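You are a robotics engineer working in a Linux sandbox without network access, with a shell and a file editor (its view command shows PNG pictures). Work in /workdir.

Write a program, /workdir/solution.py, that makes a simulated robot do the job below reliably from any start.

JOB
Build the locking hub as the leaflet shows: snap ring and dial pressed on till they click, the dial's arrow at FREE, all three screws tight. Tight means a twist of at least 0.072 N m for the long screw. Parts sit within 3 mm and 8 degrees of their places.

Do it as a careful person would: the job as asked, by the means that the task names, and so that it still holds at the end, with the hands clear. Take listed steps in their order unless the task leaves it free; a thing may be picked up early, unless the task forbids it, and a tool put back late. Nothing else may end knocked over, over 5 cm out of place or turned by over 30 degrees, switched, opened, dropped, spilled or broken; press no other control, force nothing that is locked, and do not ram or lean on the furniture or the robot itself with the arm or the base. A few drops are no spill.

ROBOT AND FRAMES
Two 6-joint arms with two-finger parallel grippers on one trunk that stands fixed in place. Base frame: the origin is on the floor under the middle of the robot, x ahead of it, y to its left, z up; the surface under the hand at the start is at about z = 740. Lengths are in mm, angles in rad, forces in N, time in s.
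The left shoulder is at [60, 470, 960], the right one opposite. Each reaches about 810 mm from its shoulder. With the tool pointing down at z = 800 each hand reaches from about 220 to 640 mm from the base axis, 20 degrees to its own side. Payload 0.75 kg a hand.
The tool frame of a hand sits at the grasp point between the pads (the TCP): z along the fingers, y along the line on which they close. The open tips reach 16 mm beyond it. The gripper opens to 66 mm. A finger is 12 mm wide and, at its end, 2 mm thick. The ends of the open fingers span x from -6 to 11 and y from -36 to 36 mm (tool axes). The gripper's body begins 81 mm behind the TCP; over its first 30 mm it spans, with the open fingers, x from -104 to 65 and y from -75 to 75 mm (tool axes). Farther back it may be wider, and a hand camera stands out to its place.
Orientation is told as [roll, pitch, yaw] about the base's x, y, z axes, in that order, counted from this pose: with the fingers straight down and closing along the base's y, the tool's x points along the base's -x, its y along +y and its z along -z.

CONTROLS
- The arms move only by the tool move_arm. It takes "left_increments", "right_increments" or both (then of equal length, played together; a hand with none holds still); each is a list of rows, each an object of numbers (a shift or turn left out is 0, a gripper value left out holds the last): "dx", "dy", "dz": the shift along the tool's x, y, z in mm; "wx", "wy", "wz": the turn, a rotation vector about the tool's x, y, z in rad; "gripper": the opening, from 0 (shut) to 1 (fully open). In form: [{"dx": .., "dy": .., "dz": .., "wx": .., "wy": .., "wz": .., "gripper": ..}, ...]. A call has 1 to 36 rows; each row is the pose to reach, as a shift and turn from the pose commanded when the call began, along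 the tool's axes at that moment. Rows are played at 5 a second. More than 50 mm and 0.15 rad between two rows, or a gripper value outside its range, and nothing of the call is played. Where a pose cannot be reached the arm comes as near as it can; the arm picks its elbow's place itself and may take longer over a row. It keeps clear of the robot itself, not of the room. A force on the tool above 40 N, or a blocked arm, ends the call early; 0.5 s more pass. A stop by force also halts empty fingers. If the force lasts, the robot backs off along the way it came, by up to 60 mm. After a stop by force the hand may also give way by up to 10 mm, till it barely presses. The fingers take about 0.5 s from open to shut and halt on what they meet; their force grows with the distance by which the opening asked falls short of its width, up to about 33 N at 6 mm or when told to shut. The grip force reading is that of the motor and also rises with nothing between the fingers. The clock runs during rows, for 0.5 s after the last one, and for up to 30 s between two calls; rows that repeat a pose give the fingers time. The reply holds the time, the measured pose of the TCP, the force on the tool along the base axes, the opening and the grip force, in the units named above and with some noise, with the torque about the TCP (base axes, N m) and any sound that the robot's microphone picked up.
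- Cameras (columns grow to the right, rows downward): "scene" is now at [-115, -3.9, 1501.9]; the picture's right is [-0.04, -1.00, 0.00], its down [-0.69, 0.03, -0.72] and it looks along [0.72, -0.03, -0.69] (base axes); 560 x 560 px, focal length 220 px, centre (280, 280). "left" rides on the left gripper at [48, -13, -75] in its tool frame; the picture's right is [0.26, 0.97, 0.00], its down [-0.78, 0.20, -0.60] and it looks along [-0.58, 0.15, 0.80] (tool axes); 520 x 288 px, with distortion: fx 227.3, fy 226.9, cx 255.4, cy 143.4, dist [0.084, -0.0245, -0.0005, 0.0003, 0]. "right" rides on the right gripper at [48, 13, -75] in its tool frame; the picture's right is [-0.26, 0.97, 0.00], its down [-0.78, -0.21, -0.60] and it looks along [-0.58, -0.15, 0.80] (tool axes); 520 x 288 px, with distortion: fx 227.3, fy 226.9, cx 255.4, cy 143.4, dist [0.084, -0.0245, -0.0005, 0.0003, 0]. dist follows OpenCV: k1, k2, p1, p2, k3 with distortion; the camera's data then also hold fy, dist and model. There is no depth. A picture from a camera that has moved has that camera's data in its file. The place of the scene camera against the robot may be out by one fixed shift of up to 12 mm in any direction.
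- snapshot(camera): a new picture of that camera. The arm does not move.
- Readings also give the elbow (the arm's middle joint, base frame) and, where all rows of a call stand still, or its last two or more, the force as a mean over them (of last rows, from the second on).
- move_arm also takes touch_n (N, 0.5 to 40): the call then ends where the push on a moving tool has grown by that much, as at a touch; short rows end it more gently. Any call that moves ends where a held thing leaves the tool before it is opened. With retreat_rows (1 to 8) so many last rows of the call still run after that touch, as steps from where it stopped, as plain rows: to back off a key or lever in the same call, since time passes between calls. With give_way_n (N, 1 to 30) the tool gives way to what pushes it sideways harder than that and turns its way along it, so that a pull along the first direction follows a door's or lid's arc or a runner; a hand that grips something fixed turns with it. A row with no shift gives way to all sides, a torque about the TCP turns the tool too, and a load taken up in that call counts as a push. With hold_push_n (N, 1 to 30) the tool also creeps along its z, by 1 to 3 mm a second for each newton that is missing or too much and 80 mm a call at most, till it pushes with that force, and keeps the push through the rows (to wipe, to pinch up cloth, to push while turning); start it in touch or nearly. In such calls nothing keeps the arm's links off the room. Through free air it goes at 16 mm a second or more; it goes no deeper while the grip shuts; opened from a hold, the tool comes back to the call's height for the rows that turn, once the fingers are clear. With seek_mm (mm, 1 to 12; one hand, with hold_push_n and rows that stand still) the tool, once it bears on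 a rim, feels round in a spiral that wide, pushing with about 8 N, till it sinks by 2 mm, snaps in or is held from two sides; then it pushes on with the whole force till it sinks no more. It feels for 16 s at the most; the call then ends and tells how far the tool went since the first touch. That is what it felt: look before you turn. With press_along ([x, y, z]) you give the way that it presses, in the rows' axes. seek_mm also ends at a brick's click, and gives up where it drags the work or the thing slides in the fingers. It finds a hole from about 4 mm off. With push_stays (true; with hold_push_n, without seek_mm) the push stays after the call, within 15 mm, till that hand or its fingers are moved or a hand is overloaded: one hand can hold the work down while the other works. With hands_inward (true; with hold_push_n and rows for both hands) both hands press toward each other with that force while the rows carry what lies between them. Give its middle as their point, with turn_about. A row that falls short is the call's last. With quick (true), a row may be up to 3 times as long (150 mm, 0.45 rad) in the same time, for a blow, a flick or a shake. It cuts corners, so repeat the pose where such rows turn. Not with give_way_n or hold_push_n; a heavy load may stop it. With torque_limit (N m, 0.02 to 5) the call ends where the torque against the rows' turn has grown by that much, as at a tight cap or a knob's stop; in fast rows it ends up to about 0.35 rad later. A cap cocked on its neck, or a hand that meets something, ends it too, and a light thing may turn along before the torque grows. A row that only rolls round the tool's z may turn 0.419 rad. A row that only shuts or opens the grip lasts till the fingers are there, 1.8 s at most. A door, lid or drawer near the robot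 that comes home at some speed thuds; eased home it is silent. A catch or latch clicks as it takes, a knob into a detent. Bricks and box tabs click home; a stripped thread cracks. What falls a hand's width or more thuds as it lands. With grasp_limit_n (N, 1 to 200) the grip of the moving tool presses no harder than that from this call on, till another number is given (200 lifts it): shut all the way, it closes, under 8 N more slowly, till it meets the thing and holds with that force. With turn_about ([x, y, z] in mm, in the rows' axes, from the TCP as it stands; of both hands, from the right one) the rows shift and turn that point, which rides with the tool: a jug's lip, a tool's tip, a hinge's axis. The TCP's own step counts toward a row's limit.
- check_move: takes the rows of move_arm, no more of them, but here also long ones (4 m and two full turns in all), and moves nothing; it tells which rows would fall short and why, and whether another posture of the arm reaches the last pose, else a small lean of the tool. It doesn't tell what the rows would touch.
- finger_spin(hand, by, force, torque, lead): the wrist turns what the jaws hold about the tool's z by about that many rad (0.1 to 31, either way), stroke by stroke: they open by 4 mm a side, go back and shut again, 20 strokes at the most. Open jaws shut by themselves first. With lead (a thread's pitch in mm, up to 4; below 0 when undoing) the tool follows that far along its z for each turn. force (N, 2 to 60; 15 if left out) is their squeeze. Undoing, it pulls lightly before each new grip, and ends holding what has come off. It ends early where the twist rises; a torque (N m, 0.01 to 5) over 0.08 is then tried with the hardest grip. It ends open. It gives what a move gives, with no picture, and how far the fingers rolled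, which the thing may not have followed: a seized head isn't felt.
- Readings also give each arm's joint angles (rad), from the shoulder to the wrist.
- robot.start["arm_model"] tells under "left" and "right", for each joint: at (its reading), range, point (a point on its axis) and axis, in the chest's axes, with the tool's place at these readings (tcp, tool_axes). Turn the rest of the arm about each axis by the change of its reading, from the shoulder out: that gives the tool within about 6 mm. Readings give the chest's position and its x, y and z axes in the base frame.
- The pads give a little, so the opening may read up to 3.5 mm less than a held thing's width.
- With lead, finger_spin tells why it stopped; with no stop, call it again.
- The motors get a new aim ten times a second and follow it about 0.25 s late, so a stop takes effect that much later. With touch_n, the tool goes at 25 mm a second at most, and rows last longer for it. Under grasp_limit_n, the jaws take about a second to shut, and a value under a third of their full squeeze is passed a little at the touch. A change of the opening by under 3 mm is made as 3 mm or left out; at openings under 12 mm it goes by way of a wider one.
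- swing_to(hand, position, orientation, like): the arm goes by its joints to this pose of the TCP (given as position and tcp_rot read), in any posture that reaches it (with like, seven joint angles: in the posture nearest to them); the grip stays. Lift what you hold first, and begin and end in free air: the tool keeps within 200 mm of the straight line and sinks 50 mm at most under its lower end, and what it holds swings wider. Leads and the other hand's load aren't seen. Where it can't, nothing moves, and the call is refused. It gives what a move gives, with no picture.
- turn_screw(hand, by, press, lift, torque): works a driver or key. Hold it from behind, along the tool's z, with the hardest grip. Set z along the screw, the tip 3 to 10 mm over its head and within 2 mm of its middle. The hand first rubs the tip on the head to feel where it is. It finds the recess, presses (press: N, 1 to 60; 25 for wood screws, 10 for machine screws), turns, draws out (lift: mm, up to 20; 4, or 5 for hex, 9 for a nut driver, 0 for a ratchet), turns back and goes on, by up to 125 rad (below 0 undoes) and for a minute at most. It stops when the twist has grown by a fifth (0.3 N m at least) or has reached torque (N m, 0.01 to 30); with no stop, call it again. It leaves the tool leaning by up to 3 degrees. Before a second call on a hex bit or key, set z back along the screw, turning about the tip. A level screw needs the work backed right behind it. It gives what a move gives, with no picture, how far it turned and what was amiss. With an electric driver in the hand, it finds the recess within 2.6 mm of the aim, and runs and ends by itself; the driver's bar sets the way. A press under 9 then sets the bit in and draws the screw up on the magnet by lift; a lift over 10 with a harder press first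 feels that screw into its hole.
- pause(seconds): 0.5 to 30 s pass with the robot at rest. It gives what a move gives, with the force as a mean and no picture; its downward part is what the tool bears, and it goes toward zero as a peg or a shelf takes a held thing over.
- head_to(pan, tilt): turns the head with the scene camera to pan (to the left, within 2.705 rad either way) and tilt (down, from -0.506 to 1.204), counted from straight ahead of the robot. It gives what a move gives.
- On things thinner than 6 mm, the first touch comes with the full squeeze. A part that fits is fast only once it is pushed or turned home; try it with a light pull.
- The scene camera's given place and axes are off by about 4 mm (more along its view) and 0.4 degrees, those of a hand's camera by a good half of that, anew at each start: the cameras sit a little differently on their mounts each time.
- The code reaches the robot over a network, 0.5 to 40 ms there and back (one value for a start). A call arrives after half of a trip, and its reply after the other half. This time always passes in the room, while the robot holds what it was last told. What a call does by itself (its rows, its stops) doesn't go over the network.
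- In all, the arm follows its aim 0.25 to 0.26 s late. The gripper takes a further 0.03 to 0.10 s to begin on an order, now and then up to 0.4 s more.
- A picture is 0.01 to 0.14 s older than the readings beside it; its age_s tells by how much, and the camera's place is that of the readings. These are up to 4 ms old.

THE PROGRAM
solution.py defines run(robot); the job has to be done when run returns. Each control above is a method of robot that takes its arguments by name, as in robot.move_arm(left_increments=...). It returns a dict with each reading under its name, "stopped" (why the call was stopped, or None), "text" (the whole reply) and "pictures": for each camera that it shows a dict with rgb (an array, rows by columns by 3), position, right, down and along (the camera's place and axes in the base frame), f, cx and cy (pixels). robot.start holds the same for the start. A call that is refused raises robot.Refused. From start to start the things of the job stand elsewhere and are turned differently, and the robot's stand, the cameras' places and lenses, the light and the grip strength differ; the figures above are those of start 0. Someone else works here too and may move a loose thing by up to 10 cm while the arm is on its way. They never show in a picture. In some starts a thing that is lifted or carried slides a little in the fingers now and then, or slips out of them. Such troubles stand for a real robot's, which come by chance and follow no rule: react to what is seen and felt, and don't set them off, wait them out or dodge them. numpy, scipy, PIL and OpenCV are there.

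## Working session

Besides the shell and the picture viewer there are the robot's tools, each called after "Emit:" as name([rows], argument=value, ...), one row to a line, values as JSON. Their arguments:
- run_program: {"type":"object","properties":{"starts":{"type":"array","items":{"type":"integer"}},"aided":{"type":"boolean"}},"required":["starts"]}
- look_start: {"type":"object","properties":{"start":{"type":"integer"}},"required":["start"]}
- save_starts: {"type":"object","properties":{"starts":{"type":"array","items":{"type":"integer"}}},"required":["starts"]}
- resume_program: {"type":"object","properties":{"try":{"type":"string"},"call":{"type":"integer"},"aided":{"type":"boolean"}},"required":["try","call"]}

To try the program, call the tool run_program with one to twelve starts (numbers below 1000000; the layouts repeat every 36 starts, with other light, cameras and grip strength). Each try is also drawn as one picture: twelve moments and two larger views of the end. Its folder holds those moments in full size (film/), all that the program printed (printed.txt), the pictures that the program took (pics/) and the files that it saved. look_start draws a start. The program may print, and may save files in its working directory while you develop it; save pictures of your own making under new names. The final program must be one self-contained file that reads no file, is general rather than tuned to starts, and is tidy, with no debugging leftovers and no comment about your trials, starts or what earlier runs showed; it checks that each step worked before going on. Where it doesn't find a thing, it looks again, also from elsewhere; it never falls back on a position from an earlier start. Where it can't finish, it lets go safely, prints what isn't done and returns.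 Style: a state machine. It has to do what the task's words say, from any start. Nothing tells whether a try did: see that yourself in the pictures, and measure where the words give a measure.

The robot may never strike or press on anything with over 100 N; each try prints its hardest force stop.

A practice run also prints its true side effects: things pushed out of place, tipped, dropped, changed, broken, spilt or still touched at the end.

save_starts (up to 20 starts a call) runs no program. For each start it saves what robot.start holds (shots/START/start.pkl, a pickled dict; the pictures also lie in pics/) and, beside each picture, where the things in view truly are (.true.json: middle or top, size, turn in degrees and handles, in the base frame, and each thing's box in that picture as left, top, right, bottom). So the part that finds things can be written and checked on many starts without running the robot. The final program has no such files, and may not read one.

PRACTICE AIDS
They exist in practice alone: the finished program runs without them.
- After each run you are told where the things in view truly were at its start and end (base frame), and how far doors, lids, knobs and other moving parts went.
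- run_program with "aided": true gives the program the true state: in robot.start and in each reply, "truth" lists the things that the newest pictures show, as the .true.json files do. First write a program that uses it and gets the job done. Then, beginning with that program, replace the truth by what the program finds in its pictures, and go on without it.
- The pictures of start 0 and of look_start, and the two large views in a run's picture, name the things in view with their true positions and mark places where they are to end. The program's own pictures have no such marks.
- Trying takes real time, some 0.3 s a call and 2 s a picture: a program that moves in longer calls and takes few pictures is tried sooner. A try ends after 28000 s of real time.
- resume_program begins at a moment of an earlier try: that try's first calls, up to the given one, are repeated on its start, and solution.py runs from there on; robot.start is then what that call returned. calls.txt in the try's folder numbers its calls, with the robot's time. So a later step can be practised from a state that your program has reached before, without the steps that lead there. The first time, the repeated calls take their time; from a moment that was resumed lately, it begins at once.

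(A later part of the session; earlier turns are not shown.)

```bash
cd /workdir && ls && wc -l src/*.py tmp/dev.py && cat b.sh d.sh tmp/x13.py
```

```text
__pycache__
b.sh
d.sh
old
pics
runs
shots
solution.py
src
start0
tmp
  101 src/a_math.py
   95 src/b_kin.py
  175 src/c_arm.py
   88 src/d_camera.py
  268 src/d_fit.py
  101 src/e_shapes.py
   99 src/f_plan.py
  197 src/h_work.py
  233 src/k_job.py
  114 tmp/dev.py
 1471 total
#!/bin/bash
# dev build: ./b.sh tmp/xN.py
cd /workdir; cat src/*.py tmp/dev.py "$@" > solution.py; python3 -m py_compile solution.py && echo built
#!/bin/bash
# last run's debug output
cd /workdir; cut -c1-${2:-250} $(ls -d runs/* | tail -${1:-1} | head -1)/dbg.txt
def run(robot):
    w=aided_start(robot,9)
    drive(w,w.choose,lambda w,s:len(w.fitted)>=8)
```

```bash
cd /workdir && cat src/a_math.py src/b_kin.py src/c_arm.py
```

```text
import cv2
import numpy as np
from scipy import ndimage
from scipy.optimize import least_squares
from scipy.spatial.transform import Rotation

UP = np.array([0.0, 0.0, 1.0])
TABLE = 740.0


# ---------------------------------------------------------------- geometry

def rot_x(a):
    c, s = np.cos(a), np.sin(a)
    return np.array([[1.0, 0, 0], [0, c, -s], [0, s, c]])


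def rot_y(a):
    c, s = np.cos(a), np.sin(a)
    return np.array([[c, 0, s], [0, 1.0, 0], [-s, 0, c]])


def rot_z(a):
    c, s = np.cos(a), np.sin(a)
    return np.array([[c, -s, 0], [s, c, 0], [0, 0, 1.0]])


def rot_exp(w):
    return cv2.Rodrigues(np.asarray(w, float))[0]


def rot_log(R):
    return Rotation.from_matrix(R).as_rotvec()


def pose(p=(0, 0, 0), R=None):
    T = np.eye(4)
    T[:3, 3] = p
    if R is not None:
        T[:3, :3] = R
    return T


def inv(T):
    return pose(-T[:3, :3].T @ T[:3, 3], T[:3, :3].T)


def apply(T, P):
    return np.asarray(P, float) @ T[:3, :3].T + T[:3, 3]


def shifted(T, d):
    T = T.copy()
    T[..., :3, 3] += d
    return T


def twist(x):
    """The small motion given by a shift and a rotation vector."""
    return pose(x[:3], rot_exp(x[3:]))


def untwist(T):
    return np.r_[T[:3, 3], rot_log(T[:3, :3])]


def adjoint(T):
    """Carries small motions from the axes of frame T into the axes that T is given in."""
    R = T[:3, :3]
    return np.block([[R, np.cross(T[:3, 3], R.T).T], [np.zeros((3, 3)), R]])


def wrap(a, period=2 * np.pi):
    return (a + period / 2) % period - period / 2


def unit(v):
    return v / np.maximum(np.linalg.norm(v, axis=-1, keepdims=True), 1e-9)


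def norm(v):
    return float(np.linalg.norm(v))


def polar(r, angle, z=0.0):
    return np.array([r * np.cos(angle), r * np.sin(angle), z])


def yaw_of(T):
    return float(np.arctan2(T[1, 0] - T[0, 1], T[0, 0] + T[1, 1]))


def tilt_of(T):
    return float(np.arccos(np.clip(T[2, 2], -1, 1)))


def turn_between(a, b):
    """The shortest rotation that takes direction a to direction b."""
    axis = np.cross(a, b)
    return rot_exp(unit(axis) * np.arctan2(norm(axis), a @ b))



# ---------------------------------------------------------------- kinematics

TOOL_DOWN = np.diag([-1.0, 1.0, -1.0])
UPPER_ARM = np.array([59.55, 0.0, 300.0])
FOREARM = 300.0
HAND = 199.75
FULL_STRETCH = 598.0
EASY_LOW = np.array([-2.9, -1.7, 0.2, -2.6, 0.25, -2.93])
EASY_HIGH = np.array([2.9, 1.15, 2.98, 2.6, 2.08, 2.93])
WRIST_SAG = 8e-3
STIFFNESS = np.array([60.0, 280.0, 270.0, 55.0, 110.0, 6.0])


def tool_axes(heading, lean):
    """Fingers pointing down and, by `lean`, forward along `heading`; they close on a level line."""
    return rot_z(heading) @ rot_y(-lean) @ TOOL_DOWN


class Chain:
    """The joints of one arm.

    `offsets` holds what the six readings and the shoulder's place are out by, and `trim` the small motion
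    that is still to be added where the hand is at work.
    """

    def __init__(self, side):
        self.sign = 1.0 if side == "right" else -1.0
        self.shoulder = np.array([60.0, -470.0 * self.sign, 960.0])
        self.offsets, self.trim = np.zeros(9), np.eye(4)

    def nominal(self, q):
        A = rot_z(self.sign * q[0]) @ rot_y(q[1])
        elbow = self.shoulder + A @ UPPER_ARM
        A = A @ rot_y(q[2])
        wrist = elbow + FOREARM * A[:, 2]
        A = A @ rot_z(self.sign * q[3]) @ rot_y(q[4]) @ rot_z(self.sign * q[5])
        return pose(wrist + HAND * A[:, 2], A)

    def solve(self, T):
        """The joints that give nominal poses, or the stretched arm that comes nearest to them."""
        x, y, z = np.moveaxis(T[..., :3, 3] - HAND * T[..., :3, 2] - self.shoulder, -1, 0)
        upper, bend, d = norm(UPPER_ARM), np.arctan2(UPPER_ARM[0], UPPER_ARM[2]), np.sqrt(x * x + y * y + z * z)
        lift = np.arccos(np.clip((upper ** 2 + d * d - FOREARM ** 2) / (2 * upper * d), -1, 1))
        q0, q1 = np.arctan2(y, x), np.arctan2(np.hypot(x, y), z) - lift - bend
        q2 = np.arccos(np.clip((d * d - upper ** 2 - FOREARM ** 2) / (2 * upper * FOREARM), -1, 1)) + bend
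        c, s, cc, ss = np.cos(q0), np.sin(q0), np.cos(q1 + q2), np.sin(q1 + q2)
        forearm = np.array([[c * cc, s * cc, -ss], [-s, c, 0 * c], [c * ss, s * ss, cc]])
        M = np.einsum("ik...,...kj->ij...", forearm, T[..., :3, :3])
        return np.stack([self.sign * q0, q1, q2, self.sign * np.arctan2(M[1, 2], M[0, 2]),
                         np.arccos(np.clip(M[2, 2], -1, 1)), self.sign * np.arctan2(M[2, 1], -M[2, 0])], -1)

    def error(self, q):
        """True joints less read joints: the offsets, and the wrist giving under the hand's weight."""
        A = rot_y(q[1] + q[2]) @ rot_z(self.sign * q[3])
        moment = np.cross(A @ [np.sin(q[4]), 0, np.cos(q[4])], -UP)
        sag = WRIST_SAG * np.array([0, 0, 0, self.sign * moment @ A[:, 2], moment @ A[:, 1], 0])
        return self.offsets[:6] + sag

    def true_pose(self, q):
        return self.trim @ shifted(self.nominal(q + self.error(q)), self.offsets[6:])

    def joints(self, T):
        """The joint readings at which the tool truly has this pose."""
        q = self.solve(shifted(inv(self.trim) @ T, -self.offsets[6:]))
        return q - self.error(q - self.offsets[:6])

    def strain(self, q, point, force, torque):
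        """How far the motors' aims must lead the joints to bear on a point of the tool (N and N m, base axes)."""
        T, load = self.nominal(q), np.zeros(6)
        for joint, nudge in enumerate(1e-5 * np.eye(6)):
            S = self.nominal(q + nudge)
            load[joint] = (apply(S, point) - apply(T, point)) @ force / 1000 + rot_log(S[:3, :3] @ T[:3, :3].T) @ torque
        return load / 1e-5 / STIFFNESS

    def azimuth(self, point):
        return float(np.arctan2(point[1] - self.shoulder[1], point[0] - self.shoulder[0]))

    def stretch(self, T):
        return np.linalg.norm(T[..., :3, 3] - HAND * T[..., :3, 2] - self.shoulder - self.offsets[6:], axis=-1)

    def slack(self, T):
        """How far poses lie within the arm's easy range, in mm; below zero they lie outside."""
        q, stretch = self.solve(shifted(T, -self.offsets[6:])) - self.offsets[:6], self.stretch(T)
        joints = np.minimum(q - EASY_LOW, EASY_HIGH - q).min(-1)
        return np.minimum(np.minimum(FULL_STRETCH - stretch, stretch - 190.0), 200.0 * joints)

    def raised(self, T, level):
        """A pose over T at this height at least, drawn toward the shoulder as far as the reach needs."""
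        T = shifted(T, UP * max(level - T[2, 3], 0))
        inward = polar(-2.0, self.azimuth(T[:3, 3] - HAND * T[:3, 2]))
        while self.stretch(T) > FULL_STRETCH + 2.0:
            T = shifted(T, inward)
        return T


# ---------------------------------------------------------------- arms

OPENING = 66.0
ROW_KEYS = ("dx", "dy", "dz", "wx", "wy", "wz")
FRICTION = np.array([0.0022, 0.014, 0.006, 0.002, 0.003, 0.003])
REVERSAL = np.array([0.0008, 0.004, 0.002, 0.0015, 0.0015, 0.0015])
STICKING = np.array([0.004, 0.018, 0.015, 0.012, 0.015])
PINCH = np.array([3.0, 0.0, 14.0])


class Trouble(Exception):
    """A step did not work out."""


class Arm(Chain):
    """Drives one arm to true poses.

    Each joint trails its motor's aim by a band of friction, so the aim leads in the way that the joint is
    to go. What is left of the miss after a free move goes into `command`, the pose believed commanded.
    """

    def __init__(self, robot, side):
        super().__init__(side)
        self.robot, self.side = robot, side
        self.mount = nominal_mount(self.sign)
        self.way = np.zeros(6)
        self.held = None
        self.read(robot.start)
        self.goal = self.q.copy()
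        self.command = self.nominal(self.q)

    def read(self, reply):
        roll, pitch, yaw = reply[self.side + "_tcp_rot"]
        self.q = self.solve(pose(reply[self.side + "_position"], rot_z(yaw) @ rot_y(pitch) @ rot_x(roll) @ TOOL_DOWN))
        self.tool = self.true_pose(self.q)
        self.width = float(reply[self.side + "_gripper_width"])
        self.force = np.array(reply[self.side + "_wrist_force"], float)
        self.reply = reply

    def play(self, aims, opening=None, **options):
        """Plays poses as rows; tells why they were stopped, if they were."""
        poses = [self.command]
        for T in aims:
            step = untwist(inv(poses[-1]) @ T)
            n = int(np.ceil(max(norm(step[:3]) / 47.0, norm(step[3:]) / 0.14, 1e-6)))
            poses += [poses[-1] @ twist(step * k / n) for k in range(1, n)] + [T]
        for first in range(1, len(poses), 36):
            chunk = poses[first:first + 36]
            rows = [dict(zip(ROW_KEYS, map(float, untwist(inv(self.command) @ T)))) for T in chunk]
            if opening is not None:
                rows[0]["gripper"] = float(np.clip(opening / OPENING, 0, 1))
            self.read(self.robot.move_arm(**{self.side + "_increments": rows}, **options))
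            self.command = chunk[-1]
            if self.reply["stopped"]:
                self.goal, self.command = self.q.copy(), self.nominal(self.q)
                return self.reply["stopped"]
        return None

    def follow(self, path, opening=None, free=True, **options):
        """Runs through a list of joint readings. `free` tells that the tool touches nothing at the end."""
        aims, last = [], self.q if free else self.goal
        for q in path:
            turning = np.where(np.sign(q - last) == self.way, True, abs(q - last) > REVERSAL)
            self.way, last = np.where(turning, np.sign(q - last), self.way), np.where(turning, q, last)
            aims.append(self.nominal(q + FRICTION * self.way))
        self.goal = path[-1]
        stopped = self.play(aims, opening, **options)
        if free and not stopped:
            here, wanted = self.nominal(self.q), self.nominal(self.goal)
            shift, turn = here[:3, 3] - wanted[:3, 3], rot_log(here[:3, :3] @ wanted[:3, :3].T)
            shift *= 0.5 + 0.5 * abs(shift) / (abs(shift) + 3.0)
            turn *= 0.4 + 0.5 * norm(turn) / (norm(turn) + 0.02)
            self.command = pose(self.command[:3, 3] + shift, rot_exp(turn) @ self.command[:3, :3])
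        return stopped

    def line_path(self, start, end, speed):
        """Joint readings along a straight line, `speed` mm apart at most."""
        shift, turn = end[:3, 3] - start[:3, 3], rot_log(start[:3, :3].T @ end[:3, :3])
        n = int(np.ceil(max(norm(shift), 300.0 * norm(turn)) / speed - 1e-6))
        return [self.joints(pose(start[:3, 3] + shift * k / n, start[:3, :3] @ rot_exp(turn * k / n)))
                for k in range(1, n + 1)]

    @staticmethod
    def joint_path(start, end, speed=42.0):
        """Joint readings from one posture to another, easing in and out."""
        n = int(np.ceil((abs(end - start) * [650, 650, 450, 300, 350, 300]).max() / speed)) + 2
        steps = np.cumsum(np.minimum(np.minimum(np.arange(1, n + 1), np.arange(n, 0, -1)), 3.0))
        return [start + (end - start) * s / steps[-1] for s in steps]

    def line(self, T, speed=20.0, opening=None, free=True, **options):
        path = self.line_path(self.tool if free else self.true_pose(self.goal), T, speed)
        return self.follow(path or [self.joints(T)], opening, free, **options)

    def miss(self, T, point):
        """By how much a point that rides on the tool is off the place where pose T would put it."""
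        return apply(self.tool, point) - apply(T, point)

    def lead_in(self, T, point, drop):
        """A move of the joints that ends at a pose, coming down with a slight turn so that none of them sticks."""
        centre, turns = apply(T, point), [rot_exp(0.03 * unit(np.array(v) - 1.0)) for v in np.ndindex(3, 3, 3)]
        starts = np.array([pose(centre + UP * drop + R @ (T[:3, 3] - centre), R @ T[:3, :3]) for R in turns])
        moves = self.joints(T) - np.array([self.joints(S) for S in starts])
        slip = np.minimum(abs(moves[:, :5]) / STICKING, 1.3)
        overreach = np.maximum(self.stretch(starts) - FULL_STRETCH - 3.0, 0)
        return moves[(slip.min(1) + 0.2 * slip.mean(1) - overreach).argmax()]

    def approach(self, T, point, within, short=3.0, drop=14.0):
        """Comes down toward a pose, again and again till a point of the tool stops close over its place.

        Gives the joint readings on this way as a function of the height over the pose.
        """
        q, move = self.joints(T), self.lead_in(T, point, drop)

        def way(height):
            return q - move * height / drop

        for k in range(6):
            if self.follow([way(1.1 * drop)] * 3 + [way(height) for height in np.linspace(drop, short, 6)[1:]]):
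                raise Trouble("the hand met something on its way down")
            miss = self.miss(self.true_pose(self.goal), point)
            if norm(miss[:2]) < within + 0.1 * k and abs(miss[2]) < 1.0 + 0.3 * k:
                break
        say('   approach', k, miss @ rot_z(self.azimuth(T[:3, 3])))
        return way

    def sink(self, T, point, until, most):
        """Goes down over a pose till a point of the tool is `until` over its place, or `most` N move it no farther."""
        height, push = self.miss(T, point)[2], 0.0
        while height > until and push <= most:
            if push:
                stopped = self.press(shifted(T, UP * (height - 1.0)), point, -UP * push, rows=2)
            else:
                stopped = self.line(shifted(T, UP * max(height - 6.0, until - 3.0)), 2.5, free=False)
            before, height = height, self.miss(T, point)[2]
            say('    push %.0f' % push, self.miss(T, point) @ rot_z(self.azimuth(T[:3, 3])), 'F', np.round(self.force @ rot_z(self.azimuth(T[:3, 3]))), 'w', self.width, extra(self.reply)[:80])
            if stopped:
                break
            push = max(push - 3.0, 0.0) if before - height > (0.7 if push else 2.5) else push + 3.0
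        return height

    def relax(self):
        """Takes the load off the tool where it stands."""
        self.press(self.tool, PINCH, [0, 0, 0], rows=2)

    def rise(self, by):
        if self.line(self.raised(self.tool, self.tool[2, 3] + by), 6.0):
            raise Trouble("the hand did not come up freely")

    def press(self, T, point, force, torque=(0, 0, 0), rows=1, **options):
        """Aims at a pose, and beyond it by as much as gives this load at a point of the tool and no other."""
        self.goal = self.joints(T)
        lead = FRICTION * self.way + self.strain(self.goal, point, np.array(force, float), np.array(torque, float))
        start, aim = self.solve(self.command), self.goal + lead
        return self.play([self.nominal(start + (aim - start) * k / rows) for k in range(1, rows + 1)], **options)

    def grip(self, opening, rows=3, **options):
        return self.play([self.command] * rows, opening, **options)

    def set_trim(self, trim):
        self.trim = trim
        self.tool = self.true_pose(self.q)

    def hulls(self):
        """The corners of the fingers' pieces, and of those of the hand behind them."""
        fingers = [points for hull in FINGER_HULLS for points in on_fingers(hull, self.width)]
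        return [apply(self.tool, points) for points in fingers + HAND_HULLS]

    def look(self, *others):
        """A picture from the hand's camera, with its own fingers and these other hands masked."""
        picture = Picture(self.robot.snapshot(camera=self.side)["pictures"][self.side], self.tool @ self.mount)
        for hull in self.hulls()[:-len(HAND_HULLS)] + [hull for other in others for hull in other.hulls()]:
            picture.cover(hull)
        return picture
```

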